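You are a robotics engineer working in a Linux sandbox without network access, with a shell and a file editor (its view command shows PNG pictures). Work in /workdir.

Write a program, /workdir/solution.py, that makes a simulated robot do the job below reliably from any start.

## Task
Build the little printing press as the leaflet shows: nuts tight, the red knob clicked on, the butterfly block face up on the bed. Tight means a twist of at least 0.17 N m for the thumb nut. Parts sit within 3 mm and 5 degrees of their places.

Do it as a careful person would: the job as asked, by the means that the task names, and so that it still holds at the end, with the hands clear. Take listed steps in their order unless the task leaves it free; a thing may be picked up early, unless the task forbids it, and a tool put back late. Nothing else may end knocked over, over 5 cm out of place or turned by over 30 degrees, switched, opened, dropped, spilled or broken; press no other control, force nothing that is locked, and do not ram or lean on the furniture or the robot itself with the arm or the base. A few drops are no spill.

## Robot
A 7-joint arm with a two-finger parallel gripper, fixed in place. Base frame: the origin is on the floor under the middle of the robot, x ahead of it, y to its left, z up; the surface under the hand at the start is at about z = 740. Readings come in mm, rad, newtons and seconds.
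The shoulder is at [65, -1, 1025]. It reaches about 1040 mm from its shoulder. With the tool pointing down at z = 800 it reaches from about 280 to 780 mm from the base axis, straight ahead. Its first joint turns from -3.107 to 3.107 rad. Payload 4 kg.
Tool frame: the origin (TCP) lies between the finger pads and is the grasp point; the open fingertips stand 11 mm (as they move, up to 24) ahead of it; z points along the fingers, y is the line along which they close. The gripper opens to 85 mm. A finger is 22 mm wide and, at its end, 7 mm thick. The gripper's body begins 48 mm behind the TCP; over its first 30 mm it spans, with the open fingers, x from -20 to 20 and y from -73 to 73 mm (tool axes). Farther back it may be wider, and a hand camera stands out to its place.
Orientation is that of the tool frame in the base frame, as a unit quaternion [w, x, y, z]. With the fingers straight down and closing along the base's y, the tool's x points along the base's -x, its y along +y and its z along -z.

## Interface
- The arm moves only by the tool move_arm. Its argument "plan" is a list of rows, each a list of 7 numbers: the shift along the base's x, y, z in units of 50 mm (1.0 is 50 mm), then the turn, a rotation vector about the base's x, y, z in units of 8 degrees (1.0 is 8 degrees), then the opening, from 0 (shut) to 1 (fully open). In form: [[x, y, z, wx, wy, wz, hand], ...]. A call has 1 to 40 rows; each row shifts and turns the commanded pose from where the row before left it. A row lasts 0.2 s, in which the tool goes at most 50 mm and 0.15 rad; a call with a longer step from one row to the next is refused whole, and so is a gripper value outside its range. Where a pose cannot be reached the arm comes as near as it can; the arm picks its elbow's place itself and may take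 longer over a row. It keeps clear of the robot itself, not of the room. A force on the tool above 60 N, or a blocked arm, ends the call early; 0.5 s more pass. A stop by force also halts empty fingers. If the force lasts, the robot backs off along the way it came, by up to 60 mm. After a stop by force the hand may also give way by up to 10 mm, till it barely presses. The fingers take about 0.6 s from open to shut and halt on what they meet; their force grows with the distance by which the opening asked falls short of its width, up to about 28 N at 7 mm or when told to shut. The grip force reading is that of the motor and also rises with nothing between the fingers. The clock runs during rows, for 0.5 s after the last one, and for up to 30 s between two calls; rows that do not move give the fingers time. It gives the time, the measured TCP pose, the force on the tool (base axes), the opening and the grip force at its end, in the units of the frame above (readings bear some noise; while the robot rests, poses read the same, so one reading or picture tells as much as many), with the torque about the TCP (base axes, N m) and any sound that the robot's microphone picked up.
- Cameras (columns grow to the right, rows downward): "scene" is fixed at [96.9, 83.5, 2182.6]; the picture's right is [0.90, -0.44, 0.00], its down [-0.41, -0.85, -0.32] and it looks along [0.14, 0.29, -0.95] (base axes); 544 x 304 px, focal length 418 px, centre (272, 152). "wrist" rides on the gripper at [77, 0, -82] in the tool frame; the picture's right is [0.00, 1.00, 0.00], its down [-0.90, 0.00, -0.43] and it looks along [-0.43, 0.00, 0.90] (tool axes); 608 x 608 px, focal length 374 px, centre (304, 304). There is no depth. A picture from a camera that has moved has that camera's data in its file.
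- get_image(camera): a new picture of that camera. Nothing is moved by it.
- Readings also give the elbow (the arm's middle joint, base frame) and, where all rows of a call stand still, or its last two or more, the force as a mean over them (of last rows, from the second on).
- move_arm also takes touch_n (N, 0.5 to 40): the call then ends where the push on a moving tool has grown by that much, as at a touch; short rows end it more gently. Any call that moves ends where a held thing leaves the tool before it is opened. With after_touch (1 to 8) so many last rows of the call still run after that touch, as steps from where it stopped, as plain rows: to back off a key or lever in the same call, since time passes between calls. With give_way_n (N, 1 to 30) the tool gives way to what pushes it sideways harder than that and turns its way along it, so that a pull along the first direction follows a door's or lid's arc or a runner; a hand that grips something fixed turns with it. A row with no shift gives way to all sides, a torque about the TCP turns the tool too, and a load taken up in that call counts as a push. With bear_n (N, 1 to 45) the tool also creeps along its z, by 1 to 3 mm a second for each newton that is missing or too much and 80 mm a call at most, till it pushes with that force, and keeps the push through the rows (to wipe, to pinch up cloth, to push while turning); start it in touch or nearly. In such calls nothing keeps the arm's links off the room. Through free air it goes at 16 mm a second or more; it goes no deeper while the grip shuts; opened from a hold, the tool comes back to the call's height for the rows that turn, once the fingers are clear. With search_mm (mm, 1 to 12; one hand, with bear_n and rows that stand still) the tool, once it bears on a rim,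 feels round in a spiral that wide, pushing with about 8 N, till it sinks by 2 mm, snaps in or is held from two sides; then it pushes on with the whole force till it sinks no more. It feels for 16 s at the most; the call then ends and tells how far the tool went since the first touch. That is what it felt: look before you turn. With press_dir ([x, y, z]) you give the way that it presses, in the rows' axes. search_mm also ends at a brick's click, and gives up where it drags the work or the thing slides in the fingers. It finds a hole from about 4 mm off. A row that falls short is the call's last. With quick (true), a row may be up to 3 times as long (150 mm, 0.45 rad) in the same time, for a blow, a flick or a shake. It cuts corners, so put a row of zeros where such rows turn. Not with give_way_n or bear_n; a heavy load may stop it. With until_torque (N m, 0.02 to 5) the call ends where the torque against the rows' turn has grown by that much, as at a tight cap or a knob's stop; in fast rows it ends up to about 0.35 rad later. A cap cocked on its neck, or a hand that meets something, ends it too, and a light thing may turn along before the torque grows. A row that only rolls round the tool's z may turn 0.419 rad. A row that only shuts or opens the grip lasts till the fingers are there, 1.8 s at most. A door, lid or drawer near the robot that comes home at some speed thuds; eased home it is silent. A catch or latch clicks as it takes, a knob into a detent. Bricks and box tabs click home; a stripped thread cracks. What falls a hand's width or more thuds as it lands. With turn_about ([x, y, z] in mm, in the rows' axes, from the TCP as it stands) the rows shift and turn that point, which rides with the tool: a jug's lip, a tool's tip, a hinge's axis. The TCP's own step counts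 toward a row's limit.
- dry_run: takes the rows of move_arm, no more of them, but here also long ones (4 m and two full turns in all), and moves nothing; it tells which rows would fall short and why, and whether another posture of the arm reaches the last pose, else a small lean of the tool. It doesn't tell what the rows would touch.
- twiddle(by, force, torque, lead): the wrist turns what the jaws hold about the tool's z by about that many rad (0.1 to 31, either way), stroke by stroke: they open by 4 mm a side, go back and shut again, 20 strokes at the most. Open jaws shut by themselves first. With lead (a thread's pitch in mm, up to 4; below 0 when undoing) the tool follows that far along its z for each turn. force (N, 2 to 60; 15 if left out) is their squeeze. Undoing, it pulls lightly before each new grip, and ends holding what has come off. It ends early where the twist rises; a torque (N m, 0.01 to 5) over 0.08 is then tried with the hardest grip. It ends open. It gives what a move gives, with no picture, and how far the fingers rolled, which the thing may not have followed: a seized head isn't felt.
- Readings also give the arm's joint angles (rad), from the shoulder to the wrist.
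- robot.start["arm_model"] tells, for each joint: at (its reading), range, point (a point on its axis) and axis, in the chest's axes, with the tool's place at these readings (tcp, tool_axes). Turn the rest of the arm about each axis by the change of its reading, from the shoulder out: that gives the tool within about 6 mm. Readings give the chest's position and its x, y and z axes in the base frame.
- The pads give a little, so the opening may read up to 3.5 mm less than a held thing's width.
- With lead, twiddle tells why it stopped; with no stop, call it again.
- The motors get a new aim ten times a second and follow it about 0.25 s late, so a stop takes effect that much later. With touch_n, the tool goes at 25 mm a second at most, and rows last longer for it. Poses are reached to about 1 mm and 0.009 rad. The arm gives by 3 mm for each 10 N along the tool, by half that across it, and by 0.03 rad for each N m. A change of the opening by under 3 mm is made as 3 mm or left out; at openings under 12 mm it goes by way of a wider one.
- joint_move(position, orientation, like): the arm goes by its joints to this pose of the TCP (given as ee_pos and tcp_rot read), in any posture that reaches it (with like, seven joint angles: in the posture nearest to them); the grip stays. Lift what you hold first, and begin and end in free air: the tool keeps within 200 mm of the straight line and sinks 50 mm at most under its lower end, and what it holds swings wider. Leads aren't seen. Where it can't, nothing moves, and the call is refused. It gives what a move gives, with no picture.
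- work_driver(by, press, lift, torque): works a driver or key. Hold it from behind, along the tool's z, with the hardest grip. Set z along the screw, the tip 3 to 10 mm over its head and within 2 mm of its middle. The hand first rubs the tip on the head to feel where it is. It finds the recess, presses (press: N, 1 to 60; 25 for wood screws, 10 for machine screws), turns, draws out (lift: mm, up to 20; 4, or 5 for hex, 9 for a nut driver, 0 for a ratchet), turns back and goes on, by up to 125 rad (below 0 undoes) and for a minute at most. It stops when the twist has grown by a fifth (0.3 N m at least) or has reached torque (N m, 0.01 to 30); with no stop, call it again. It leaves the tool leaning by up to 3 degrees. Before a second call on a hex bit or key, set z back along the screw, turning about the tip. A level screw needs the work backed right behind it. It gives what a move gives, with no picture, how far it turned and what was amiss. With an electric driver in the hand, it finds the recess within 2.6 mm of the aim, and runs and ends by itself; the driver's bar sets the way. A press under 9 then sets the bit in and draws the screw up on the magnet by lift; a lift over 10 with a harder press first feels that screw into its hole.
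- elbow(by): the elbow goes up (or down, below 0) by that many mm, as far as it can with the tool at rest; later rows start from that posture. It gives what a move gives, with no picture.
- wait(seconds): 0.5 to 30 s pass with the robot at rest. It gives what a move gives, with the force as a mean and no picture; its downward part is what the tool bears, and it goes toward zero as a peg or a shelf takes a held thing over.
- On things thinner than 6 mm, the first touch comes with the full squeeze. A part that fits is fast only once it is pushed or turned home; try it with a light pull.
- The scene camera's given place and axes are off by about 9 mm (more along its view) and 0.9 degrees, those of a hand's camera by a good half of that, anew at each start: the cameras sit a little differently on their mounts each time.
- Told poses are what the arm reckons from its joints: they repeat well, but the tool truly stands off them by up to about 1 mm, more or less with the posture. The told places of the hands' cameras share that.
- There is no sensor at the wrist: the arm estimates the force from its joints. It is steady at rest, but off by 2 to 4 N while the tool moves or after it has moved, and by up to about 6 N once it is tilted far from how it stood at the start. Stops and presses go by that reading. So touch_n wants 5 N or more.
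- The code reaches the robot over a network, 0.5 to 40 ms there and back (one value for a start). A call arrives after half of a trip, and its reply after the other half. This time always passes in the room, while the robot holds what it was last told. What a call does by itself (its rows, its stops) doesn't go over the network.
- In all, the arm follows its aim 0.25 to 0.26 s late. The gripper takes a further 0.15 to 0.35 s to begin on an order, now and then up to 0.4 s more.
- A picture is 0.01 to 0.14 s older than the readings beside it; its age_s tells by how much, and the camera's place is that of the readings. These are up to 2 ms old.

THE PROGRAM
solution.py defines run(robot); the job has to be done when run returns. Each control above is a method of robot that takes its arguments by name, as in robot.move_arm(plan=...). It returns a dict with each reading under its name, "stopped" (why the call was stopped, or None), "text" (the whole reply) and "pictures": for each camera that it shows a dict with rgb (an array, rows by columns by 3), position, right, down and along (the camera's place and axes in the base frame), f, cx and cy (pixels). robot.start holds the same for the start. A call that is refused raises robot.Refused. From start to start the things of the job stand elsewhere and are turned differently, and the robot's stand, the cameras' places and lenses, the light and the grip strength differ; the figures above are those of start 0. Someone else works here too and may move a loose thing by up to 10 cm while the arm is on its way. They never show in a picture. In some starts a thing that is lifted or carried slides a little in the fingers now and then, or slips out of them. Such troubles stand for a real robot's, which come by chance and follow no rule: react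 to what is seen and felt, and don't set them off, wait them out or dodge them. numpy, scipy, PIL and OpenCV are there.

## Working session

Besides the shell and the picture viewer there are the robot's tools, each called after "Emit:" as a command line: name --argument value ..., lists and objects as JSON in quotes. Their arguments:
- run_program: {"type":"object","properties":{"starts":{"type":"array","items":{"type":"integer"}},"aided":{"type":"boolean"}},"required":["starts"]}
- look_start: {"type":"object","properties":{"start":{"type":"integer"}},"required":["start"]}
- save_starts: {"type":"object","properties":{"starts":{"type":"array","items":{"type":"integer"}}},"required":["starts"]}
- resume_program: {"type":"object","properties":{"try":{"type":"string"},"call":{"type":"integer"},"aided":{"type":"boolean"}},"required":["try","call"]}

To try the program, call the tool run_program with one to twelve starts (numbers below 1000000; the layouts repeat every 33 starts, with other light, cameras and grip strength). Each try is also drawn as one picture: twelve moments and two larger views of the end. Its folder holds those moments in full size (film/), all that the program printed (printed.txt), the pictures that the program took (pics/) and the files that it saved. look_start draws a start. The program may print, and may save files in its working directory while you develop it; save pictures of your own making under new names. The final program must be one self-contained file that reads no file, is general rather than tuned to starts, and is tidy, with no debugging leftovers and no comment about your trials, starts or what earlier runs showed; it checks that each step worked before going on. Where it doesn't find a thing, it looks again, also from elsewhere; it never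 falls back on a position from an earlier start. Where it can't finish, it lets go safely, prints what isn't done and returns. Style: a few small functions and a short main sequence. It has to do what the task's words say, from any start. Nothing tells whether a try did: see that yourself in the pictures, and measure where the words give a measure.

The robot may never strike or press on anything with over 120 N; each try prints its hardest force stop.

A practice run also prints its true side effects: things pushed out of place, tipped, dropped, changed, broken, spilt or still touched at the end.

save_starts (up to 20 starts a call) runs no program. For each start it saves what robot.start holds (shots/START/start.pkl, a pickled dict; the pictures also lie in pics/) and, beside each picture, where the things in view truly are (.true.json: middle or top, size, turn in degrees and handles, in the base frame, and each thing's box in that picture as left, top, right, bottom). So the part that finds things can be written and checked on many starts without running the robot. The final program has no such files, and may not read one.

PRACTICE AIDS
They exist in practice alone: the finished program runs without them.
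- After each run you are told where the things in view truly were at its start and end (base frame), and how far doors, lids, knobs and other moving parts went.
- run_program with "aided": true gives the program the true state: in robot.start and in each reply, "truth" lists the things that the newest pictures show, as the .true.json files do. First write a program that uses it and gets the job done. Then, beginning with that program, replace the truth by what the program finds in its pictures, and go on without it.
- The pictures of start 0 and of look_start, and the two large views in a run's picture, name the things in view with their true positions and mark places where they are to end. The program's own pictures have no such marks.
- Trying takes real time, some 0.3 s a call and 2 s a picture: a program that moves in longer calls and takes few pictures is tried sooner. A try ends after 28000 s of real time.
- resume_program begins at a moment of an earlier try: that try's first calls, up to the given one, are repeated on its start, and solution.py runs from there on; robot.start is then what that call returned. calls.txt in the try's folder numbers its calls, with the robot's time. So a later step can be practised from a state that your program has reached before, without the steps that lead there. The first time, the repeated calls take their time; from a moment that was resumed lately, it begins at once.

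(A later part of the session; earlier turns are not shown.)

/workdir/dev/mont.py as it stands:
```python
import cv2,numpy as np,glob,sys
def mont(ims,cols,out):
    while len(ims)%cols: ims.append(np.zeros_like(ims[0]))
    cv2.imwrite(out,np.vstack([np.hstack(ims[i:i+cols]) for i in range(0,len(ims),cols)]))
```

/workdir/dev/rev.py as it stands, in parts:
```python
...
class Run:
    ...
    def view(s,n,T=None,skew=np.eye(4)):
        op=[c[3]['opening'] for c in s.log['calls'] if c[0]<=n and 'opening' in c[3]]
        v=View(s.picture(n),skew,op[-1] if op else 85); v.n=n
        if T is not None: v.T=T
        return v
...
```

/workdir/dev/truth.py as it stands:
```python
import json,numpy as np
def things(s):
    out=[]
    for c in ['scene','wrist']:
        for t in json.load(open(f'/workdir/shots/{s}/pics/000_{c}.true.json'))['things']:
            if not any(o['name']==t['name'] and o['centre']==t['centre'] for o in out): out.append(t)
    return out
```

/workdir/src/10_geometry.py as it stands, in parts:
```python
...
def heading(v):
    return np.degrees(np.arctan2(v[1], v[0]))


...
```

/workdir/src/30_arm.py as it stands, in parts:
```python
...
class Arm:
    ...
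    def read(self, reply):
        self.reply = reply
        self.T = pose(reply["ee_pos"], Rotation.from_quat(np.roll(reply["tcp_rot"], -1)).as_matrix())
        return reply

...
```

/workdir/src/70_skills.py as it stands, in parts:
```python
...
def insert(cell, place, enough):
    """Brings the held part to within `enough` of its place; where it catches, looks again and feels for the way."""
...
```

```bash
cd /workdir && cat src/60_plan.py src/70_skills.py
```

```text
# ---------------------------------------------------------------- choosing grasps

FACES = np.r_[np.eye(3), -np.eye(3)]


def back(tool, distance):
    return tool @ pose(-Z * distance)


def opening_for(width):
    return min(width + 14, 85)


def within_reach(tool):
    return tool[2, 2] < -0.45 and reachable(tool) and reachable(back(tool, 45))


def leeway(cell, thing, tool, width):
    """How much room the hand has, up to 6 mm, to come in open and to shut there; below zero where it can't."""
    if not within_reach(tool) or cell.room(tool, width, thing, 1) < 0.8:
        return -1
    others = cell.bodies(thing) + cell.leaflet + cell.ground[2:]
    return min(clearance(hand(opening_for(width)), back(tool, d), others, 7.5) for d in (0, 20, 45)) - 1.5


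def way_in(kind, base):
    """The direction from which a part goes into its place."""
    return base[:3, 0] if kind is KNOB else Z


def ways_to_build(kind, grip, goal):
    """The poses in which the part fills its place and that the arm reaches with this grasp."""
    spins = [pose(turn=Z * a) for a in range(0, 360, 30)] if kind.axis is Z else kind.turns
    hover = pose(way_in(kind, goal) * (kind.entry + 20))
    targets = [goal @ spin for spin in spins if spin[2, 2] > 0]
    return [T for T in targets if within_reach(T @ grip) and reachable(hover @ T @ grip)]


def plan_build(cell, thing, T, goal):
    """The best grasp that takes the part from the pose T into its place, and the pose that it gets there."""
    kind, options = thing.kind, []
    for grip in kind.grasps if T[2, 2] > 0.995 else ():
        targets = ways_to_build(kind, grip, goal)
        room = leeway(cell, thing, T @ grip, kind.grip) if targets else -1
        if room > 0:
            target = min(targets, key=lambda U: abs(posture(U @ grip)[3]))
            if cell.room(target @ grip, kind.grip + 6, thing, 1) > 0:
                cost = abs(posture(target @ grip)[3]) / 60 + abs(posture(T @ grip)[3]) / 100 - room
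                options.append((cost, grip, target))
    return min(options, key=lambda option: option[0])[1:] if options else None


def free_spots(cell, thing):
    """The places on the board with most room round them, at an easy reach."""
    points = apply(cell.board, grid(np.arange(-400, 401, 5), np.arange(-175, 176, 5), 0))
    rise = relief(points, cell.ground + cell.bodies(thing))[..., 2] - BOARD_TOP
    gap, wide = (5 * cv2.distanceTransform(np.uint8(flat), cv2.DIST_L2, 5) for flat in (abs(rise) < 1, rise < 45))
    stretch = abs(norm((points - SHOULDER)[..., :2], axis=2) - 520)
    score = np.minimum(gap, wide - 30).clip(max=70) - stretch / 20 - np.maximum(stretch - 140, 0)
    score[gap < thing.kind.size / 3] = -999
    for _ in range(5):
        best = points.reshape(-1, 3)[score.argmax()]
        score[norm(points - best, axis=2) < 50] = -999
        yield best


def places(cell, thing, grip, width, rest):
    """Free places at which the hand can leave the part lying as in the pose `rest`."""
    for at, yaw in product(free_spots(cell, thing), sorted(range(-180, 180, 30), key=abs)):
        T = pose(at, Z * (bearing(at) + yaw - heading((rest @ grip)[:3, 0]))) @ rest
        if (within_reach(T @ grip) and clearance(thing.kind.shape, T, cell.bodies(thing) + cell.ground[2:], 15) >= 15
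                and leeway(cell, thing, T @ grip, width) > 4):
            yield T


def pinches(kind, T):
    """The grasps within reach for a part that lies in the pose T, each with its width and its drawbacks."""
    up = T[2, :3]
    for (point, closing, width), side, lean in product(kind.pinches, SIDES, range(-60, 61, 5)):
        approach = apply(pose(turn=closing * lean), unit(closing * (up @ closing) - up))
        if abs(up @ closing) < 0.45 and within_reach(T @ grasp(point, closing * side, approach, width, 0)):
            cost = abs(lean) / 10 + 10 * abs(up @ closing) + norm(point) / 10 + 3 * (width != kind.grip)
            for depth, aside in product((12, 8, 5, 3, 1, -1), (0, -3, 3, -6, 6)):
                grip = grasp(point, closing * side, approach, width, depth) @ pose(X * aside)
                yield grip, width, cost + abs(aside) / 3 + 0.8 * max(6 - depth, 0)


def shifts(cell, thing, T, least):
    """Grasps that lift the part from the pose T, with poses to lay it down in that are more upright than `least`."""
    ground = relief(T[:3, 3] + lattice(15, 15, 15), cell.ground[:2])[:, 2].min()
    rests, options = [resting(thing.kind, up, 0, O) for up in FACES if up[2] > least], []
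    for grip, width, cost in pinches(thing.kind, T):
        corners = apply(grip, hand(width).corners)
        for rest in rests if apply(T, corners)[:, 2].min() > ground + 1 else ():
            drop, (_, closing, approach) = max(1.2 - apply(rest, corners)[:, 2].min(), 0), rest[2, :3] @ grip[:3, :3]
            if abs(closing) < 0.1 and approach < -0.45 and drop < 3.5:
                options.append((cost + drop - 100 * rest[2, 2], grip, width, pose(Z * drop) @ rest))
    for _, grip, width, rest in sorted(options, key=lambda option: option[0]):
        if leeway(cell, thing, T @ grip, width) > 0:
            yield grip, width, rest


def plan_shift(cell, thing, T, goal, least=-2):
    """A grasp, its width, and a free place to set the part down at, from where it can be righted or built in."""
    for grip, width, rest in islice(shifts(cell, thing, T, least), 6):
        for place in islice(places(cell, thing, grip, width, rest), 16):
            lying = upright(thing.kind, pose(-Z * (apply(rest, thing.kind.shape.corners)[:, 2].min())) @ place)
            if plan_build(cell, thing, lying, goal) or plan_shift(cell, thing, lying, goal, lying[2, 2] + 0.5):
                return grip, width, place
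    return None
# ---------------------------------------------------------------- taking and placing


def examine(cell, thing):
    """Looks at a part from close by, and sets its pose level where it lies level."""
    kind, spot, others = thing.kind, thing.T[:3, 3], cell.bodies(thing)
    views = [cell.look(spot, 160 + kind.size, turn) for turn in (-50, 50)]
    rivals = {t.kind for t in cell.loose() if t.kind.colours[0] == kind.colours[0]}
    seen = [t for rival in rivals for t in locate(rival, spot, views, cell.ground, others)]
    seen.append(sighting(kind, *fit(kind.shape, thing.T, views, LOOSE, covers=others), views))
    best = max(seen, key=lambda t: t.merit)
    note("examine", kind.name, best.kind.name, round(best.quality, 2), round(best.merit), np.round(offset(thing.T, best.T)[:3], 1), round(angle(best.T[:3, 2], Z)))
    if best.kind is not kind or best.quality < 0.5:
        raise Trouble(f"the {kind.name} is no longer where it was")
    T, up = best.T, max(kind.rests[:4], key=lambda up: best.T[2, :3] @ up)
    if abs(up).max() > 0.99 and angle(T[:3, :3] @ up, Z) < 5:
        T = nudge(T, np.r_[O, swing(T[:3, :3] @ up, Z)])
        rise = np.array([TABLE_TOP, BOARD_TOP]) - apply(T, kind.shape.corners)[:, 2].min()
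        if abs(rise).min() < 3.5:
            T = fit(kind.shape, pose(Z * min(rise, key=abs)) @ T, views, LEVEL, (2, 1.5, 1, 1), others)[0]
        if kind is NUT and up[2] > 0:
            T = T @ pose(turn=Z * heading((inv(T) @ cell.board)[:3, 0]))
    thing.T = T


def take(cell, thing, grip, width):
    """Grasps the part, after a last look at it, and lifts it."""
    arm, name = cell.arm, thing.kind.name
    arm.opening = opening_for(width)
    cell.travel(back(thing.T @ grip, 45))
    T, quality = fit(thing.kind.shape, thing.T, [cell.snap()], (3, 3, 0.02, 0.02, 0.02, 0.02 if thing.kind is NUT else 3), covers=cell.bodies(thing))
    note("last look", round(quality, 2), np.round(offset(thing.T, T), 1))
    if quality < 0.4:
        raise Trouble(f"the {name} is no longer where it was")
    thing.T, tool = T, T @ grip
    arm.follow([back(tool, 42)], step=13)
    if arm.follow([tool], touch_n=8) and norm(offset(arm.T, tool)[:3]) > 2:
        arm.follow([back(tool, 45)], step=13)
        raise Trouble(f"the fingers met something at the {name}")
    if not -4.5 < arm.grip(0) - width < 2.5:
        note("opening", arm.reply["opening"])
        arm.grip(opening_for(width))
        arm.follow([back(tool, 45)], step=13)
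        raise Trouble(f"the fingers missed the {name}")
    cell.held, cell.hold, cell.width = thing, inv(arm.T) @ T, width
    cell.hold[1, 3] = inv(grip)[1, 3]
    arm.shift(Z * 25, step=10)


def see_held(cell, view):
    """Finds how the part sits in the fingers. A small part's depth there doesn't show, and is taken on trust."""
    kind, T = cell.held.kind, view.tool @ cell.hold
    if cell.arm.reply["opening"] < cell.width - 6:
        raise Trouble(f"the {kind.name} has slipped out")
    spread = (2, 0.3, 0.05 if kind.size < 100 else 0.5, 0.2, 0.6, 0.2)
    U, quality = fit(kind.shape, T, [view], spread, (8, 6, 4, 3, 2, 1.5, 1, 1), frame=view.tool)
    note("held", round(quality, 2), np.round(offset(cell.hold, inv(view.tool) @ U), 1), cell.arm.reply["opening"])
    cell.held.T, cell.hold = U, inv(view.tool) @ U
    return quality


def see_base(cell, view, site):
    T, quality = fit(BASE.shape, cell.base.T, [view], (4, 4, 0.02, 0.01, 0.01, 0.5), covers=cell.bodies(cell.base), focus=site)
    note("base", round(quality, 2), np.round(offset(cell.base.T, T)[[0, 1, 5]], 1))
    if quality < 0.3:
        raise Trouble("the base is no longer where it was")
    cell.set_base(T)


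def guide_for(cell, kind, place):
    """The built-in part that a bearing or the knob has to fit."""
    guides = [t for t in cell.things if t.kind is {BEARING: FRAME, KNOB: DRIVE}.get(kind)]
    return min(guides, key=lambda t: norm(offset(t.place, place)[:3]), default=None)


def sight(cell, place):
    """From a picture of the held part and the press: the tool's pose with the part in its place."""
    view, kind = cell.snap(), cell.held.kind
    see_held(cell, view)
    see_base(cell, view, (cell.base.T @ place)[:3, 3] + Z * (kind.entry + kind.shape.low[2]) * (kind is not KNOB))
    goal, guide = cell.base.T @ place, guide_for(cell, kind, place)
    if guide:
        nominal = cell.base.T @ guide.place
        if kind is BEARING:
            guide.T, quality = fit(FRAME.shape, nominal, [view], (1, 1, 0.02, 0.02, 0.02, 1), covers=cell.bodies(guide), focus=goal[:3, 3])
        note("guide", np.round(offset(guide.place, inv(cell.base.T) @ guide.T), 1))
        goal = guide.T @ inv(nominal) @ goal
    return goal @ inv(cell.hold)


def release(cell):
    arm = cell.arm
    cell.held.T = arm.T @ cell.hold
    arm.grip(cell.width + 6)
    cell.held = None
    arm.follow([back(arm.aim, 45)], step=13, rest=1)


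def set_down(cell, T):
    arm = cell.arm
    cell.travel(pose(Z * 30) @ T @ inv(cell.hold))
    see_held(cell, cell.snap())
    arm.follow([pose(Z * 25) @ T @ inv(cell.hold), pose(Z * -0.5) @ T @ inv(cell.hold)], touch_n=6)
    release(cell)


def rub(arm, way, radius):
    """Rubs the held part round in a spiral while it bears lightly on the rim of its place."""
    centre, u = pose(-way) @ arm.T, unit(np.cross(way, (1, 0, 1)))
    spiral = [pose(apply(pose(turn=way * a), u) * radius * min(a / 540, 1)) @ centre for a in range(60, 901, 60)]
    arm.follow(spiral + [centre])


def insert(cell, place, enough):
    """Brings the held part to within `enough` of its place; where it catches, looks again and feels for the way."""
    arm, kind = cell.arm, cell.held.kind
    way, left = way_in(kind, cell.base.T), kind.entry
    cell.travel(pose(way * (kind.entry + 20)) @ cell.base.T @ place @ inv(cell.hold))
    for attempt in range(6):
        tool = sight(cell, place)
        arm.follow([pose(way * (left + 3)) @ tool], step=5, rest=1)
        for radius in (0.8 + 0.3 * attempt, 0):
            arm.shift(way * (way @ offset(arm.T, tool)[:3] - 1), touch_n=7)
            left = way @ offset(tool, arm.T)[:3]
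            note("insert", kind.name, attempt, radius, "left", round(left, 1), np.round(offset(tool, arm.T), 1), arm.reply["contact_force"])
            if left < enough:
                return tool
            if radius:
                rub(arm, way, radius)
        if left > kind.entry + 1:
            cell.hold = inv(arm.T) @ pose(way * (kind.entry - left)) @ arm.T @ cell.hold
        arm.shift(way * 2)
    raise Trouble(f"the {kind.name} doesn't go into its place")


def tighten(cell):
    arm = cell.arm
    for _ in range(3):
        reply = arm.read(cell.robot.twiddle(by=31, lead=1, torque=0.22))
        note("twiddle", reply["stopped"], reply["text"].split("\n")[12:], reply["ee_pos"], reply["moment"])
        arm.aim, arm.opening = arm.T, reply["opening"]
        if reply["fingers rolled"] < 30 or NOT_TIGHT:
            return


def click_on(cell, tool):
    arm, way = cell.arm, cell.base.T[:3, 0]
    for force in (15, 25, 35):
        arm.shift(way * (way @ offset(arm.T, tool)[:3] - 4), touch_n=force)
        note("push", force, round(way @ offset(tool, arm.T)[:3], 1), arm.reply["contact_force"], arm.reply["text"].split("\n")[11:])
        if "click" in arm.reply["text"]:
            break
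    arm.follow([tool], step=2, rest=1)
    note("pull", round(way @ offset(tool, arm.T)[:3], 1), arm.reply["contact_force"])


def check(cell, thing, place):
    view = cell.snap()
    see_base(cell, view, thing.T[:3, 3])
    thing.T, quality = fit(thing.kind.shape, cell.base.T @ place, [view], (2, 2, 0.5, 1, 1, 2), covers=cell.bodies(thing))
    note("SEATED", thing.kind.name, np.round(offset(place, inv(cell.base.T) @ thing.T), 1), round(quality, 2))
    thing.place = place


def fetch(cell, kind, at):
    """Takes such a part by a grasp that will put it in its place, after moving or turning it where it has to be."""
    for _ in range(5):
        goal = cell.base.T @ pose(at)
        parts = [thing for thing in cell.loose() if thing.kind is kind]
        if not parts:
            raise Trouble(f"no {kind.name} was found")
        thing = min(parts, key=lambda t: norm(t.T[:3, 3] - goal[:3, 3]))
        examine(cell, thing)
        plan = plan_build(cell, thing, thing.T, goal)
        if plan:
            take(cell, thing, plan[0], kind.grip)
            return thing, inv(cell.base.T) @ plan[1]
        plan = plan_shift(cell, thing, thing.T, goal)
        if not plan:
            raise Trouble(f"the {kind.name} can't be taken")
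        note("shift", kind.name, plan[1], round(angle(plan[2][:3, 2], Z)), round(angle((thing.T @ plan[0])[:3, 2], -Z)), round(angle((plan[2] @ plan[0])[:3, 2], -Z)))
        take(cell, thing, *plan[:2])
        set_down(cell, plan[2])
    raise Trouble(f"the {kind.name} can't be brought to hand")


def build(cell, kind, at):
    if kind is KNOB:
        roller = guide_for(cell, kind, pose(at))
        side = heading(cell.base.T[:3, 0]) - bearing(roller.T[:3, 3])
        views = [cell.look(apply(cell.base.T, at), 190, (side + turn + 180) % 360 - 180) for turn in (-35, 35)]
        cell.set_base(fit(BASE.shape, cell.base.T, views, LEVEL, covers=cell.bodies(cell.base))[0])
        roller.T, quality = fit(DRIVE.shape, cell.base.T @ roller.place, views, (1, 1, 1, 0.01, 0.01, 0.01), covers=cell.bodies(roller), focus=apply(cell.base.T, at))
        note("stub", round(quality, 2), np.round(offset(roller.place, inv(cell.base.T) @ roller.T), 1))
    thing, place = fetch(cell, kind, at)
    tool = insert(cell, place, {NUT: 8, KNOB: 10}.get(kind, 2.5))
    if kind is NUT:
        tighten(cell)
    if kind is KNOB:
        click_on(cell, tool)
    release(cell)
    check(cell, thing, place)


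def recover(cell, turn):
    """Puts down what is still in the fingers, and looks everything over."""
    arm = cell.arm
    if cell.held and arm.grip(0) > cell.width - 6:
        thing = cell.held
        arm.shift(way_in(thing.kind, cell.base.T) * (thing.kind.entry + 10), step=10)
        rest = resting(thing.kind, max(FACES, key=lambda up: (arm.T @ cell.hold)[2, :3] @ up), 0, Z * 2)
        for place in islice(places(cell, thing, inv(cell.hold), cell.width, rest), 1):
            set_down(cell, place)
    cell.held, arm.opening = None, 85
    cell.survey(turn)


def front(cell, views):
    """The base serves either way round. The knob goes to the side with the yellow splash, if the arm reaches there."""
    def merit(T):
        splash = apply(T, grid(np.arange(45, 60), np.arange(-82, -70), 15.7))
        knob = T @ pose(dict(STEPS)[KNOB])
        return (any(ways_to_build(KNOB, grip, knob) for grip in KNOB.grasps)
                + mosaic(views, [painted(view, BRASS, cell.wood) for view in views], splash)[0].mean())
    return max((cell.base.T @ turn for turn in BASE.turns), key=merit)
```

```bash
cd /workdir && cat dev/hook.py dev/m_full.py dev/rev.py dev/data.py; ls dev; ls runs | tail -20; for s in 101 118 103 112; do echo == $s; cat runs/019_start$s/notes.txt | cut -c1-200 | head -60; done
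```

```text
# ================================================================ development only
import pickle as _pickle, base64 as _b64, time as _time, traceback as _tb
KINDS_BY_NAME = {"side frame": FRAME, "drive roller": DRIVE, "press bed": BED, "top roller": ROLLER, "bearing block": BEARING,
                 "bridge bar": BAR, "thumb nut": NUT, "drive knob": KNOB, "butterfly printing block": BLOCK}
_ALL = {k.name: k for k in KINDS_BY_NAME.values()}
LOG = dict(calls=[], fits=[], states=[], truth=[])


class Recorder:
    def __init__(self, robot):
        self._r, self.start, self.Refused, self.n = robot, robot.start, robot.Refused, 0
        LOG["truth"].append((0, robot.start.get("truth")))

    def __getattr__(self, name):
        f = getattr(self._r, name)

        def call(**k):
            r = f(**k)
            self.n += 1
            for p in (r.get("pictures") or {}).values():
                p["n"] = self.n
            if r.get("truth"):
                LOG["truth"].append((self.n, r["truth"]))
            LOG["calls"].append((self.n, name, {a: (b if a != "plan" else np.float32(b)) for a, b in k.items()},
                                 {a: b for a, b in r.items() if a not in ("pictures", "truth")}))
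            return r
        return call


_View_init = View.__init__


def _init(self, picture, *a, **k):
    _View_init(self, picture, *a, **k)
    self.n = picture.get("n", 0)


View.__init__ = _init
_fit = fit


def _shape_name(shape):
    return next((n for n, k in _ALL.items() if k.shape is shape), "base" if shape is BASE.shape else "other")


def fit(shape, T, views, *a, **k):
    U, q = _fit(shape, T, views, *a, **k)
    import sys
    LOG["fits"].append((sys._getframe(1).f_code.co_name, _shape_name(shape), T, U, q, [(v.n, v.T.copy()) for v in views]))
    return U, q


def save_state(cell, step):
    s = dict(step=step, n=cell.robot.n, skew=cell.skew, board=cell.board, base=cell.base.T, aim=cell.arm.aim, opening=cell.arm.opening, wood=cell.wood,
             leaflet=cell.leaflet[0][1], things=[(t.kind.name, t.T, t.place) for t in cell.things])
    LOG["states"].append(_pickle.loads(_pickle.dumps(s)))


def load_state(cell, s):
    cell.skew, cell.base, cell.wood, cell.leaflet = s["skew"], Thing(BASE, s["base"]), s["wood"], [(LEAFLET, s["leaflet"])]
    cell.arm.aim, cell.arm.opening = s["aim"], s["opening"]
    cell.set_board(s["board"])
    cell.things = []
    for name, T, place in s["things"]:
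        cell.things.append(Thing(_ALL[name], T)); cell.things[-1].place = place


def note(*a):
    last = next((c for c in LOG["calls"][::-1] if "time_s" in c[3]), (0, 0, 0, dict(time_s=0)))
    LOG.setdefault("notes", []).append(f"{len(LOG['calls'])} t{last[3]['time_s']:.0f} " + " ".join(str(x) for x in a))


def dump():
    _pickle.dump(LOG, open("log.pkl", "wb"))
    open("notes.txt", "w").write("\n".join(LOG.get("notes", [])) + "\n")


np.set_printoptions(suppress=True, linewidth=200)
NOT_TIGHT = False


def run(robot):
    cell = Cell(Recorder(robot))
    try:
        views = cell.explore()
        cell.base.T = front(cell, views)
        cell.take_stock(views)
        del views
        for i, (kind, at) in list(enumerate(STEPS))[:LAST]:
            for attempt in range(4):
                save_state(cell, i)
                try:
                    if attempt:
                        recover(cell, (0, 35, -35)[attempt % 3])
                    build(cell, kind, at)
                    break
                except Trouble as why:
                    note("TROUBLE", i, why); print(i, why)
            else:
                break
        save_state(cell, 99)
        cell.look(apply(cell.base.T, Z * 60), 260)
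    except Exception:
        note(_tb.format_exc()); print(_tb.format_exc()[-500:])
    dump()
"""review of a run: overlays of the logged fits"""
import sys,pickle,glob,json;sys.path.insert(0,'/workdir/dev')
from mont import *
for f in sorted(glob.glob('/workdir/src/*.py')): exec(open(f).read())
exec(open('/workdir/dev/hook.py').read().split('class Recorder')[0])
np.set_printoptions(suppress=True,precision=2,linewidth=200)
SH={n:k.shape for n,k in _ALL.items()}; SH['base']=BASE.shape
class Run:
    def __init__(s,name):
        s.dir=glob.glob(f'/workdir/runs/{name}*')[0]; s.log=pickle.load(open(s.dir+'/log.pkl','rb'))
        s.calls={c[0]:c for c in s.log['calls']}; s.fits=s.log['fits']
        pics=sorted(glob.glob(s.dir+'/pics/*_wrist.png'),key=lambda f:int(f.split('/')[-1].split('_')[0]))
        ns=[c[0] for c in s.log['calls'] if c[1]=='get_image' and c[2]['camera']=='wrist']
        s.ns=ns; s.pics=dict(zip(ns[::-1],pics[::-1])); s.pics[0]=pics[0]
    def picture(s,n):
        f=s.pics[n][:-4]
        j=json.load(open(f+'.json')); 
        p=dict(rgb=cv2.imread(f+'.png')[:,:,::-1].copy())
        p.update(j); return p
    def view(s,n,T=None,skew=np.eye(4)):
        op=[c[3]['opening'] for c in s.log['calls'] if c[0]<=n and 'opening' in c[3]]
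        v=View(s.picture(n),skew,op[-1] if op else 85); v.n=n
        if T is not None: v.T=T
        return v
def draw(v,items,centre=None,half=150,size=500):
    c=np.array([304,304]) if centre is None else v.pixels(centre)
    k=size/(2*half); M=np.array([[k,0,size/2-k*c[0]],[0,k,size/2-k*c[1]]])
    im=cv2.warpAffine(np.uint8(v.image[:,:,::-1]),M,(size,size),flags=cv2.INTER_CUBIC)
    for i,(shape,T) in enumerate(items):
        idx=v.outline(shape,T,[o for j,o in enumerate(items) if j!=i])
        for p in v.pixels(apply(T,shape.points[idx])):
            q=M@np.r_[p,1]; cv2.circle(im,(int(q[0]*8),int(q[1]*8)),8,[(0,255,0),(255,0,255),(0,255,255),(255,255,0)][i%4],-1,cv2.LINE_AA,3)
    cv2.putText(im,str(getattr(v,'n','')),(4,16),0,.5,(255,255,255),2);cv2.putText(im,str(getattr(v,'n','')),(4,16),0,.5,(0,0,0),1)
    return im
def show(run,ns,half=150,size=500,cols=3,out='/workdir/pics/a.png',centre=True):
    ims=[]
    for n in ns:
        fs=[f for f in run.fits if any(m==n for m,_ in f[5])]
        if not fs: ims.append(draw(run.view(n),[],None,304,size)); continue
        v=run.view(n,[T for m,T in fs[-1][5] if m==n][0])
        items=[(SH[f[1]],f[3]) for f in fs if f[1] in SH]
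        c=[f[3][:3,3] for f in fs if f[1]!='base']
        ims.append(draw(v,items,c[0] if c and centre else None,half,size))
    mont(ims,cols,out)
exec(open('/workdir/dev/rev.py').read())
from truth import things
def all_truth(r):
    out=[]
    for n,ts in r.log['truth']:
        for t in ts or []:
            if not any(o['name']==t['name'] and norm(np.subtract(o['centre'],t['centre']))<4 for o in out): out.append(t)
    return out
def board_of(th):
    g=lambda n:[np.array(t['centre']) for t in th if t['name']==n]
    a,b=g('drive roller'),g('top roller')
    return pose((*((a[0]+b[0])[:2]/2),749),Z*heading(a[0]-b[0]))@pose((27,84,0))
SURVEYS=sorted(d.split('/')[-1] for d in glob.glob('/workdir/runs/01[78]_*') if '112' not in d)
def calibrated(r):
    import os
    f=r.dir+'/cal.pkl'
    if not os.path.exists(f):
        t=next(t for t in all_truth(r) if t['name']=='press base')
        V=[r.view(n) for n in r.ns[:15]]
        T,q=fit(BASE.shape,pose((*t['centre'][:2],749),Z*t['yaw']),V,(20,20,.1,.1,.1,10),CLOSE_IN,mount=True)
        pickle.dump((T,inv(V[0].told)@V[0].T),open(f,'wb'))
    T,E=pickle.load(open(f,'rb'))
    return T,E,[r.view(n,skew=E) for n in r.ns[:15]]
E4.pkl
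ba.py
data.py
det.py
exp.py
geo.py
geo2.py
hook.py
leaf.py
lib.py
m.py
m_full.py
m_survey.py
main_aided.py
models.py
mont.py
motion.py
rev.py
shape.py
t2.py
t3.py
t4.py
t5.py
t_det.py
t_fit.py
t_plan.py
truth.py
v1.py
v2.py
017_start100
017_start104
017_start105
017_start106
017_start107
017_start111
018_start109
018_start110
018_start112
018_start116
018_start117
018_start119
018_start126
018_start128
018_start129
018_start130
019_start101
019_start103
019_start112
019_start118
== 101
34 t61 calibration 0.78
34 t61 found 15
38 t101 examine side frame side frame 0.87 478 [ 0.1  0.1 -0.1] 0
41 t106 last look 0.85 [-0.7 -0.3  0.   0.  -0.  -0. ]
47 t116 held 0.79 [ 0.  -0.1 -0.   0.1  0.4 -0.1] 72.1
47 t116 base 0.81 [-0.4  0.3  0.1]
49 t122 insert side frame 0 0.8 left 0.0 [-0.8 -0.   0.   0.2  0.1 -0.1] [-0.7, 2.6, -0.4]
52 t126 base 0.75 [-0.5  0.6 -0.1]
52 t126 SEATED side frame [-0.   0.3  0.1  0.   0.3 -0.2] 0.77
56 t132 examine side frame side frame 0.85 373 [-0.3 -0.   1.8] 0
56 t132 shift side frame 72 0 5 5
59 t139 last look 0.86 [-0.3 -0.6  0.   0.  -0.   0.3]
62 t144 TROUBLE 1 the arm didn't get to its aim (None)
82 t171 found 15
86 t200 examine side frame side frame 0.86 379 [0.2 0.3 0.7] 0
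86 t200 shift side frame 72 0 5 5
89 t206 last look 0.84 [-0.7 -0.4  0.   0.  -0.   0.3]
92 t211 opening 80.2
94 t214 TROUBLE 1 the fingers missed the side frame
114 t243 found 15
118 t268 examine side frame side frame 0.85 369 [0.2 0.5 0.6] 0
118 t268 shift side frame 72 0 5 5
121 t274 last look 0.84 [-0.8 -0.5  0.   0.  -0.   0.2]
124 t279 TROUBLE 1 the arm didn't get to its aim (None)
125 t285 TROUBLE 1 the arm didn't get to its aim (None)
== 118
34 t66 calibration 0.74
34 t66 found 15
38 t106 examine side frame side frame 0.84 349 [ 0.2 -0.4  0.1] 0
41 t114 last look 0.82 [-0.6  0.3  0.  -0.  -0.  -0. ]
47 t126 held 0.72 [-0.2  0.2 -0.1  0.1  0.3  0. ] 72.0
47 t126 base 0.76 [ 0.2 -0.2 -0. ]
49 t133 insert side frame 0 0.8 left 0.3 [-0.1 -0.2  0.3  0.2  0.3  0.1] [0.1, -0.9, 2.2]
52 t136 base 0.77 [ 0.4 -0.2  0. ]
52 t136 SEATED side frame [-0.7 -0.4  0.7 -0.1  0.1  0. ] 0.68
56 t145 examine side frame side frame 0.78 281 [-0.3  0.1 -0.6] 0
56 t145 shift side frame 72 0 0 0
59 t156 last look 0.81 [-0.2  0.6  0.  -0.  -0.  -0.1]
62 t160 TROUBLE 1 the arm didn't get to its aim (None)
64 t170 TROUBLE 1 the arm didn't get to its aim (None)
84 t196 found 15
88 t222 examine side frame side frame 0.79 296 [-0.1 -0.1 -0.1] 0
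88 t222 shift side frame 72 0 0 0
91 t231 last look 0.82 [-0.1  0.6  0.  -0.  -0.  -0.2]
94 t236 opening 80.3
96 t239 TROUBLE 1 the fingers missed the side frame
116 t270 found 15
120 t309 examine side frame side frame 0.8 303 [ 0.1 -0.2  0.5] 0
120 t309 shift side frame 72 0 0 0
123 t318 last look 0.82 [-0.5  1.   0.  -0.  -0.  -0. ]
126 t323 TROUBLE 1 the arm didn't get to its aim (None)
== 103
20 t30 Traceback (most recent call last):
  File "solution.py", line 1220, in run
    views = cell.explore()
  File "solution.py", line 765, in explore
    self.base = self.find_base(views)
                ~~~~~~~~~~~~~~^^^^^^^
  File "solution.py", line 755, in find_base
    raise Trouble("the base wasn't found")
<run_path>.Trouble: the base wasn't found

== 112
1 t3 Traceback (most recent call last):
  File "solution.py", line 1220, in run
    views = cell.explore()
  File "solution.py", line 762, in explore
    views = self.sweep()
  File "solution.py", line 744, in sweep
    return [self.look(apply(self.board, at), 330, turn, 10) for at in places]
            ~~~~~~~~~^^^^^^^^^^^^^^^^^^^^^^^^^^^^^^^^^^^^^^
  File "solution.py", line 736, in look
    self.travel(T)
    ~~~~~~~~~~~^^^
  File "solution.py", line 720, in travel
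    arm.unwind(self.raised(goal, CRUISE + 90))
    ~~~~~~~~~~^^^^^^^^^^^^^^^^^^^^^^^^^^^^^^^^
  File "solution.py", line 375, in unwind
    self.read(self.robot.joint_move(position=T[:3, 3].tolist(), orientation=turn.tolist(), like=like.tolist()))
              ~~~~~~~~~~~~~~~~~~~~~^^^^^^^^^^^^^^^^^^^^^^^^^^^^^^^^^^^^^^^^^^^^^^^^^^^^^^^^^^^^^^^^^^^^^^^^^^^
  File "solution.py", line 1150, in call
    r = f(**k)
           ~~~~~~~~~~~~^^
Refused: it found no way there; nothing moved
```

```bash
cd /workdir && cat > dev/calls.py <<'E'
import sys,pickle,glob,numpy as np
np.set_printoptions(suppress=True,precision=2,linewidth=220)
d=glob.glob(f'/workdir/runs/{sys.argv[1]}*')[0]; L=pickle.load(open(d+'/log.pkl','rb'))
a,b=int(sys.argv[2]),int(sys.argv[3])
for n,name,k,r in L['calls']:
    if a<=n<=b:
        s=f"{n} {name} "+str({x:y for x,y in k.items() if x!='plan'})
        if 'plan' in k: p=k['plan']; s+=f" rows={len(p)} d={p[:,:3].sum(0)*50} w={p[:,3:6].sum(0)*8} op={p[-1,6]*85:.0f}"
        if 'ee_pos' in r: s+=f"\n    t={r['time_s']} p={r['ee_pos']} F={r['contact_force']} M={r.get('moment')} op={r['opening']} gf={r['grasp_force']} q={np.array(r['joint angles'])} stop={r.get('stopped')}"
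        print(s)
        if len(sys.argv)>4 and name!='get_image': print('    ',[l for l in r['text'].split('\n') if not l.startswith(('time_s','ee_pos','tcp_rot','contact_force','moment','opening','grasp_force','joint angles','elbow','chest'))])
E
python dev/calls.py 019_start101 56 63 t; python dev/calls.py 019_start118 58 64 t;python dev/calls.py 019_start118 92 96 t
```

```text
56 get_image {'camera': 'wrist'}
57 move_arm {} rows=10 d=[ -6.89  24.52 -67.81] w=[ -5.41   1.36 -54.42] op=85
    t=137.2 p=[548.9, 527.4, 912.3] F=[0.3, 0.8, -0.3] M=[-0.11, -0.07, 0.04] op=85.3 gf=0.0 q=[ 0.92  1.11  0.47  0.45 -0.42  1.53  0.02] stop=None
     ["joints allow a turn about the tool's z of: [3.142, -3.142]"]
58 move_arm {} rows=8 d=[  0.14  -0.01 -67.64] w=[-0.03  0.06  0.05] op=85
    t=139.3 p=[549.1, 527.2, 843.7] F=[0.8, 0.5, 2.1] M=[-0.04, 0.09, -0.05] op=85.3 gf=0.1 q=[ 0.95  1.15  0.5   0.61 -0.46  1.36  0.07] stop=None
     ['mean force: [0.77, 0.48, 1.6]', "joints allow a turn about the tool's z of: [3.142, -3.142]"]
59 get_image {'camera': 'wrist'}
60 move_arm {} rows=1 d=[ 0.01 -0.36 -2.85] w=[-0.01  0.02  0.29] op=85
    t=140.1 p=[549.8, 526.5, 841.0] F=[1.6, 0.3, 2.3] M=[-0.04, 0.21, -0.1] op=85.3 gf=0.1 q=[ 0.95  1.15  0.5   0.61 -0.46  1.35  0.08] stop=None
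     ["joints allow a turn about the tool's z of: [3.142, -3.142]"]
61 move_arm {'touch_n': 8} rows=2 d=[  2.59   2.61 -41.77] w=[-0.    0.01 -0.03] op=85
    t=142.3 p=[551.6, 529.3, 799.6] F=[-0.6, 0.0, 2.0] M=[0.16, -0.11, 0.08] op=85.3 gf=0.0 q=[ 0.95  1.2   0.48  0.64 -0.46  1.28  0.09] stop=None
     ["joints allow a turn about the tool's z of: [3.316, -3.142]"]
62 move_arm {} rows=3 d=[0. 0. 0.] w=[0. 0. 0.] op=0
    t=143.8 p=[552.6, 530.6, 804.8] F=[-1.9, 0.0, 5.6] M=[0.31, -0.33, -0.1] op=78.9 gf=33.2 q=[ 0.95  1.2   0.48  0.62 -0.46  1.29  0.09] stop=None
     ['mean force: [-1.48, -0.04, 4.47]', "joints allow a turn about the tool's z of: [3.316, -3.142]"]
63 move_arm {} rows=25 d=[-438.46   45.69  177.81] w=[ 5.34 -0.32 77.71] op=85
    t=149.4 p=[113.5, 575.0, 977.9] F=[-0.6, 0.4, -1.9] M=[0.05, -0.14, 0.03] op=85.3 gf=0.1 q=[ 1.53  0.59  0.2   1.28 -0.25  1.17  0.82] stop=None
     ['mean force: [-0.63, 0.54, -1.81]', "joints allow a turn about the tool's z of: [4.363, -2.967]"]
58 move_arm {} rows=8 d=[ 10.17   6.49 -66.42] w=[ 0.01 -0.04 -0.04] op=85
    t=155.8 p=[655.9, 382.1, 844.1] F=[1.2, 0.4, -0.7] M=[-0.07, 0.15, -0.03] op=85.1 gf=0.0 q=[ 0.59  1.21  0.14  0.41 -0.13  1.52 -1.76] stop=None
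     ['mean force: [1.04, 0.4, -0.86]', "joints allow a turn about the tool's z of: [1.396, -4.887]"]
59 get_image {'camera': 'wrist'}
60 move_arm {} rows=1 d=[-0.18  0.57 -2.9 ] w=[-0.01 -0.05 -0.17] op=85
    t=156.5 p=[656.1, 382.8, 841.0] F=[1.8, 0.4, -0.7] M=[-0.05, 0.24, -0.01] op=85.1 gf=0.1 q=[ 0.59  1.22  0.14  0.41 -0.13  1.51 -1.77] stop=None
     ["joints allow a turn about the tool's z of: [1.396, -4.887]"]
61 move_arm {'touch_n': 8} rows=2 d=[ -0.09  -0.04 -41.88] w=[ 0.   -0.04  0.04] op=85
    t=158.7 p=[655.8, 382.3, 799.8] F=[0.6, -0.2, 0.2] M=[-0.05, 0.16, 0.09] op=85.1 gf=0.3 q=[ 0.6   1.24  0.14  0.5  -0.13  1.41 -1.76] stop=None
     ["joints allow a turn about the tool's z of: [1.396, -5.061]"]
62 move_arm {} rows=3 d=[0. 0. 0.] w=[0. 0. 0.] op=0
    t=160.2 p=[656.7, 382.8, 805.2] F=[1.7, 0.5, 5.4] M=[-0.05, 0.35, 0.03] op=78.7 gf=25.1 q=[ 0.6   1.23  0.14  0.51 -0.13  1.4  -1.76] stop=None
     ['mean force: [0.82, 0.04, 3.91]', "joints allow a turn about the tool's z of: [1.396, -5.061]"]
63 move_arm {} rows=40 d=[-461.18  173.09  172.06] w=[  9.66 -10.14 172.17] op=85
    t=168.8 p=[194.4, 555.6, 971.8] F=[1.0, 1.0, 0.4] M=[-0.06, 0.08, 0.07] op=85.1 gf=0.1 q=[ 0.97  0.65 -0.57  1.29  0.29  1.14  0.26] stop=None
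     ["joints allow a turn about the tool's z of: [4.014, -3.316]"]
64 move_arm {} rows=5 d=[-36.38  -2.51   5.38] w=[ 1.36 -1.28 13.86] op=85
    t=170.3 p=[158.5, 553.2, 977.5] F=[0.4, -0.9, 0.4] M=[0.14, 0.02, 0.01] op=85.1 gf=0.1 q=[ 0.98  0.64 -0.65  1.33  0.31  1.14  0.43] stop=None
     ['mean force: [0.34, -0.36, 0.18]', "joints allow a turn about the tool's z of: [4.363, -3.142]"]
92 move_arm {} rows=1 d=[-0.05  0.73 -2.88] w=[-0.03 -0.03 -0.25] op=85
    t=232.2 p=[654.2, 378.4, 841.5] F=[1.2, 1.5, -0.2] M=[-0.25, 0.21, 0.16] op=85.1 gf=0.1 q=[ 0.6   1.2   0.17  0.46 -0.16  1.49 -1.76] stop=None
     ["joints allow a turn about the tool's z of: [1.396, -4.887]"]
93 move_arm {'touch_n': 8} rows=2 d=[  0.07   0.05 -42.01] w=[-0.02 -0.02 -0.06] op=85
    t=234.4 p=[654.2, 378.0, 800.3] F=[1.7, 0.4, 0.7] M=[0.04, 0.1, 0.09] op=85.1 gf=0.1 q=[ 0.6   1.22  0.17  0.54 -0.16  1.39 -1.75] stop=None
     ["joints allow a turn about the tool's z of: [1.396, -5.061]"]
94 move_arm {} rows=3 d=[0. 0. 0.] w=[0. 0. 0.] op=0
    t=235.9 p=[655.1, 378.3, 803.5] F=[0.1, -0.9, 5.0] M=[0.09, 0.03, -0.01] op=80.3 gf=24.8 q=[ 0.6   1.22  0.17  0.54 -0.16  1.39 -1.76] stop=None
     ['mean force: [1.02, 0.14, 3.93]', "joints allow a turn about the tool's z of: [1.396, -5.061]"]
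95 move_arm {} rows=3 d=[0. 0. 0.] w=[0. 0. 0.] op=85
    t=237.9 p=[655.3, 378.5, 803.1] F=[0.6, 0.5, -0.5] M=[-0.01, 0.14, -0.03] op=85.1 gf=0.0 q=[ 0.6   1.22  0.17  0.55 -0.16  1.38 -1.76] stop=None
     ['mean force: [0.7, 0.28, 1.24]', "joints allow a turn about the tool's z of: [1.396, -5.061]"]
96 move_arm {} rows=4 d=[-0.    0.01 45.  ] w=[-0. -0.  0.] op=85
    t=239.2 p=[653.7, 378.2, 844.8] F=[0.7, 0.5, -0.5] M=[-0.07, 0.13, 0.01] op=85.1 gf=0.1 q=[ 0.6   1.18  0.17  0.5  -0.16  1.47 -1.76] stop=None
     ["joints allow a turn about the tool's z of: [1.396, -4.887]"]
```

```bash
cd /workdir && cat > dev/t_base.py <<'E'
import sys
exec(open('/workdir/dev/rev.py').read())
r=Run(sys.argv[1])
V=[r.view(n) for n in r.ns[:10]]
for f in r.fits: print(f[0],f[1],f[3][:3,3],round(heading(f[3][:3,0]),1),round(f[4],2))
mont([np.uint8(v.image[:,:,::-1])[::2,::2] for v in V],5,'/workdir/pics/a.png')
E
OMP_NUM_THREADS=1 python dev/t_base.py 019_start103; python - <<'E'
import sys;sys.path.insert(0,'/workdir/dev')
from truth import things
for t in things(103%33): print(t['name'],t['centre'],t.get('yaw'))
E
ls runs/019_start103
```

```text
seek other [337.11 314.57 749.  ] -45.6 0.17
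seek other [515.4  439.45 739.98] -45.2 0.15
seek base [394.2  373.72 753.55] 132.8 0.27
seek base [-19.78 391.42 748.63] -45.4 0.12
seek base [445.15 -50.74 745.17] 36.2 0.08
press base [390.0, 375.0, 813.0] -45.0
side frame [248.0, 569.0, 795.0] -129.0
bearing block [267.0, 630.0, 760.0] -150.0
bridge bar [234.0, 694.0, 754.0] -15.0
side frame [580.0, 247.0, 795.0] 77.0
bearing block [485.0, 57.0, 760.0] 51.0
bridge bar [507.0, 179.0, 754.0] -128.0
drive roller [454.0, 149.0, 774.0] -135.0
top roller [125.0, 478.0, 774.0] -135.0
press bed [231.0, 407.0, 753.0] -43.0
butterfly printing block [443.0, 247.0, 754.0] -51.0
thumb nut [29.0, 617.0, 746.0] -3.0
thumb nut [361.0, 614.0, 746.0] -128.0
thumb nut [621.0, 88.0, 755.0] 105.0
thumb nut [401.0, 117.0, 755.0] -175.0
drive knob [552.0, 53.0, 781.0] -135.0
calls.txt
film
film.png
log.pkl
notes.txt
pics
printed.txt
solution.py
```

View /workdir/pics/a.png

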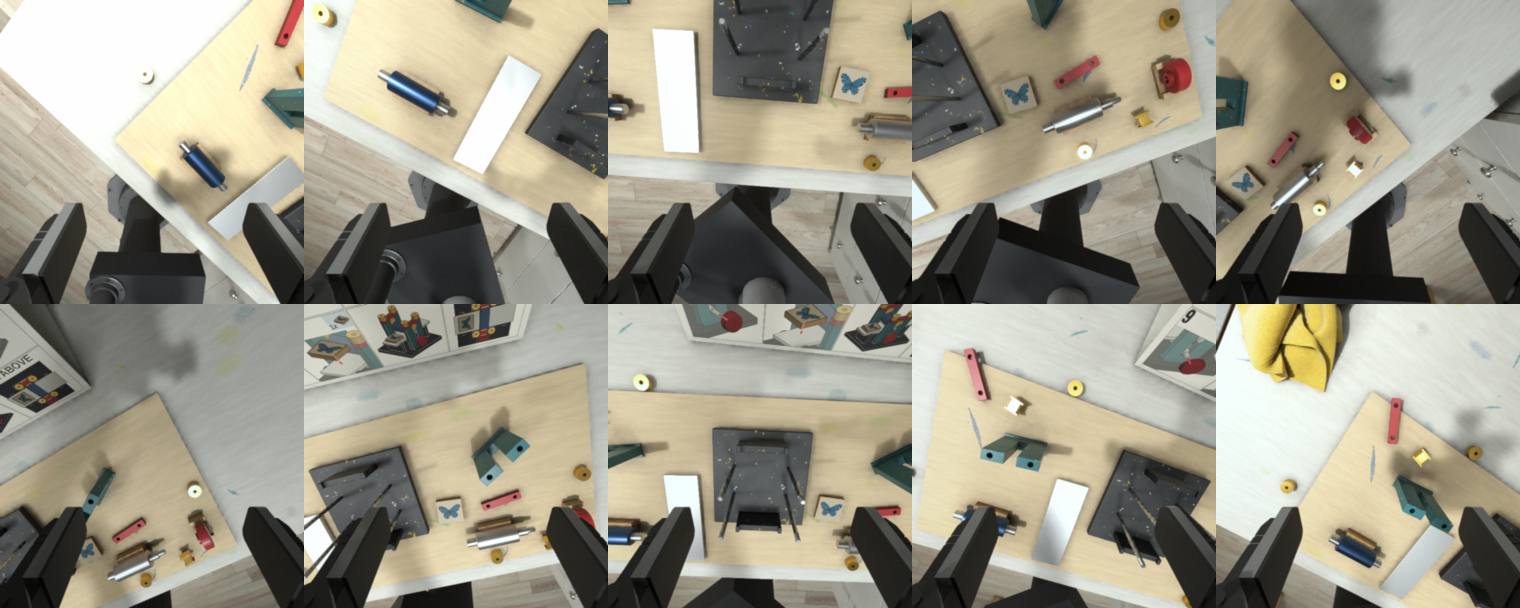

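```bash
cd /workdir && python - <<'E'
import pickle,glob,numpy as np
np.set_printoptions(suppress=True,precision=2,linewidth=200)
for d in sorted(glob.glob('shots/*'),key=lambda d:int(d.split('/')[1])):
    s=pickle.load(open(d+'/start.pkl','rb'))
    print(d,np.array(s['ee_pos']).round(),np.array(s['tcp_rot']),np.array(s['joint angles']),np.array(s['elbow']).round(), s['chest position'])
print(s['arm_model'])
E
python dev/calls.py 019_start112 0 3 t; cat runs/019_start112/calls.txt
```

```text
shots/0 [ 135.  351. 1107.] [0. 0. 1. 0.] [ 1.35  0.11 -0.01  1.55  0.    1.49  1.78] [  76.   44. 1443.] [-0.0, 0.1, 1024.7]
shots/1 [ 368.  275. 1153.] [0. 0. 1. 0.] [ 0.71  0.24 -0.02  1.24  0.    1.66  2.41] [ 139.   61. 1433.] [-0.2, 0.1, 1024.7]
shots/2 [  39.  375. 1160.] [ 0. -0.  1.  0.] [1.63 0.14 0.01 1.34 0.   1.66 1.53] [  62.   61. 1441.] [0.2, -0.0, 1024.8]
shots/3 [ 259.  273. 1115.] [ 0.  0.  1. -0.] [ 0.93  0.06 -0.01  1.58  0.    1.51  2.2 ] [  79.   16. 1445.] [0.2, -0.1, 1024.9]
shots/4 [ 436.  145. 1073.] [0. 0. 1. 0.] [-0.31  0.36 -0.96  1.49  0.29  1.44  2.48] [ 193.  -51. 1421.] [-0.1, -0.0, 1024.9]
shots/5 [ 255.  277. 1154.] [0. 0. 1. 0.] [ 0.95  0.06 -0.01  1.45  0.    1.63  2.19] [  79.   17. 1445.] [-0.0, -0.1, 1025.0]
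shots/6 [ 447.  107. 1127.] [0. 0. 1. 0.] [-0.41  0.34 -0.99  1.34  0.28  1.61  2.6 ] [ 182.  -62. 1423.] [-0.0, -0.1, 1024.9]
shots/7 [ 291.  308. 1093.] [-0.  0.  1. -0.] [ 0.92  0.17 -0.01  1.51  0.    1.46  2.21] [ 109.   55. 1439.] [-0.1, -0.0, 1024.8]
shots/8 [ 430.  163. 1106.] [0. 0. 1. 0.] [-0.14  0.3  -0.76  1.4   0.2   1.52  2.53] [ 177.  -23. 1428.] [-0.0, 0.0, 1024.7]
shots/9 [ 439.  238. 1113.] [0. 0. 1. 0.] [ 0.32  0.35 -0.37  1.25  0.12  1.57  2.48] [ 195.   38. 1421.] [0.1, -0.0, 1024.8]
shots/10 [ 328.  183. 1131.] [0. 0. 1. 0.] [ 0.44  0.03 -0.16  1.55  0.01  1.55  2.54] [  73.   -0. 1445.] [0.0, 0.0, 1024.7]
shots/11 [  28.  375. 1153.] [ 0.  0.  1. -0.] [ 1.67  0.15  0.02  1.35 -0.    1.64  1.49] [  59.   64. 1441.] [0.0, -0.0, 1024.8]
shots/12 [ 187.  420. 1077.] [0. 0. 1. 0.] [ 1.29  0.3   0.02  1.39 -0.01  1.45  1.87] [ 100.  120. 1426.] [0.2, 0.2, 1024.9]
shots/13 [  46.  373. 1084.] [0. 0. 1. 0.] [ 1.6   0.15 -0.    1.57  0.    1.42  1.54] [  64.   63. 1441.] [-0.1, -0.1, 1024.8]
shots/14 [ 371.   64. 1150.] [0. 0. 1. 0.] [ 2.01 -0.41  1.27  1.55  0.4   1.71  2.43] [ 139. -143. 1413.] [0.1, 0.0, 1024.9]
shots/15 [ 111.  359. 1088.] [0. 0. 1. 0.] [1.42 0.12 0.   1.59 0.   1.43 1.72] [  73.   51. 1442.] [-0.0, 0.1, 1024.7]
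shots/16 [ 339. -311. 1110.] [0. 0. 1. 0.] [-0.53  0.25  0.43  1.38 -0.1   1.53 -2.19] [ 150.  -60. 1431.] [-0.2, -0.2, 1024.9]
shots/17 [ 150.  345. 1156.] [0. 0. 1. 0.] [ 1.33  0.1   0.02  1.4  -0.    1.64  1.83] [  75.   40. 1443.] [0.1, 0.0, 1024.7]
shots/18 [ 425.  103. 1156.] [ 0. -0.  1.  0.] [-0.45  0.28 -1.    1.31  0.23  1.67  2.64] [ 155.  -55. 1431.] [0.1, -0.1, 1024.8]
shots/19 [ 456.   57. 1083.] [0. 0. 1. 0.] [-0.6   0.38 -1.08  1.47  0.34  1.49  2.66] [ 181.  -93. 1417.] [0.0, 0.0, 1024.8]
shots/20 [ 524.  146. 1087.] [0. 0. 1. 0.] [-0.13  0.53 -0.8   1.17  0.37  1.58  2.55] [ 266.  -35. 1390.] [0.0, -0.1, 1024.8]
shots/21 [ 364.  288. 1106.] [0. 0. 1. 0.] [0.76 0.25 0.   1.37 0.   1.52 2.39] [ 140.   68. 1432.] [-0.1, -0.0, 1024.8]
shots/22 [ 203.  413. 1086.] [0. 0. 1. 0.] [ 1.23  0.3  -0.01  1.37  0.    1.47  1.9 ] [ 107.  115. 1427.] [0.1, -0.0, 1024.6]
shots/23 [ -10.  376. 1149.] [0. 0. 1. 0.] [ 1.7   0.16 -0.07  1.35  0.01  1.63  1.38] [  56.   69. 1440.] [-0.1, 0.0, 1024.8]
shots/24 [ 445.   22. 1114.] [0. 0. 1. 0.] [-0.83  0.54 -1.52  1.42  0.55  1.67  2.52] [ 194. -164. 1389.] [-0.1, -0.0, 1024.8]
shots/25 [ 459.   28. 1120.] [ 0. -0.  1.  0.] [-0.72  0.43 -1.23  1.36  0.4   1.62  2.68] [ 181. -118. 1411.] [-0.3, -0.1, 1024.8]
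shots/26 [ 127.  354. 1132.] [0. 0. 1. 0.] [ 1.37  0.11 -0.01  1.46  0.    1.57  1.76] [  74.   44. 1443.] [0.0, -0.2, 1024.9]
shots/27 [ 455.  -63. 1087.] [0. 0. 1. 0.] [ 0.79  0.57  1.63  1.52 -0.57  1.65 -2.35] [ 232.  157. 1376.] [0.1, 0.2, 1024.5]
shots/28 [   1.  376. 1158.] [0. 0. 1. 0.] [ 1.76  0.16  0.05  1.32 -0.01  1.66  1.43] [  52.   67. 1440.] [0.0, 0.0, 1024.7]
shots/29 [ -80.  368. 1132.] [-0.  0.  1.  0.] [ 1.33  0.28 -0.83  1.35  0.2   1.6   1.01] [  94.  105. 1431.] [-0.0, -0.1, 1025.1]
shots/30 [ 407.  224. 1086.] [0. 0. 1. 0.] [ 0.23  0.28 -0.46  1.44  0.12  1.46  2.45] [ 171.   19. 1430.] [0.1, -0.0, 1025.0]
shots/31 [ 417.   33. 1128.] [0. 0. 1. 0.] [ 2.13 -0.51  1.42  1.51  0.51  1.7   2.48] [ 175. -164. 1395.] [0.2, 0.0, 1024.6]
shots/32 [  66.  370. 1114.] [0. 0. 1. 0.] [ 1.53  0.13 -0.02  1.49  0.    1.51  1.59] [  68.   56. 1442.] [0.0, 0.0, 1024.8]
shots/33 [ 283.  248. 1119.] [ 0. -0.  1.  0.] [ 0.82  0.05 -0.02  1.58  0.    1.52  2.31] [  77.   11. 1445.] [-0.3, -0.0, 1024.9]
shots/34 [ 373.   43. 1160.] [ 0.  0.  1. -0.] [ 1.96 -0.42  1.26  1.51  0.41  1.75  2.48] [ 133. -150. 1411.] [-0.2, -0.2, 1024.5]
shots/66 [ 414.  201. 1105.] [0. 0. 1. 0.] [ 0.19  0.25 -0.43  1.4   0.1   1.51  2.52] [ 162.   13. 1433.] [-0.0, 0.0, 1024.8]
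{'at': [0.18989, 0.2522, -0.43284, 1.40202, 0.10524, 1.50936, 2.5241], 'range': [[-3.05433, 3.05433], [-2.19911, 2.19911], [-3.05433, 3.05433], [0.03491, 2.53073], [-3.05433, 3.05433], [-2.04204, 2.04204], [-3.05433, 3.05433]], 'point': [[60.0, 0.0, -128.4], [61.0, -5.3, 0.0], [113.8, -1.6, 203.7], [161.7, 13.5, 408.1], [327.7, 139.0, 396.2], [413.9, 200.4, 389.7], [413.9, 200.5, 222.3]], 'axis': [[0.0, 0.0, 1.0], [-0.1888, 0.982, 0.0], [-0.2451, -0.0471, -0.9684], [-0.5702, 0.8148, 0.1047], [-0.8141, -0.5775, 0.0606], [-0.5786, 0.8156, -0.0002], [-0.0007, -0.0002, 1.0]], 'slides': [False, False, False, False, False, False, False], 'tcp': [414.0, 200.6, 80.2], 'tool_axes': [[-1.0, 0.0004, -0.0007], [0.0004, 1.0, 0.0002], [0.0007, 0.0002, -1.0]]}
1 move_arm {} rows=1 d=[0. 0. 0.] w=[ 0. -0.  0.] op=85
    t=2.7 p=[428.1, 27.3, 1129.9] F=[0.2, 0.1, 0.0] M=[-0.02, 0.01, -0.01] op=85.2 gf=0.0 q=[ 2.18 -0.58  1.39  1.48  0.58  1.75  2.43] stop=None
     ['mean force: [0.22, 0.2, 0.06]', "joints allow a turn about the tool's z of: [6.109, -0.873]"]
1 2.7 s move_arm
```

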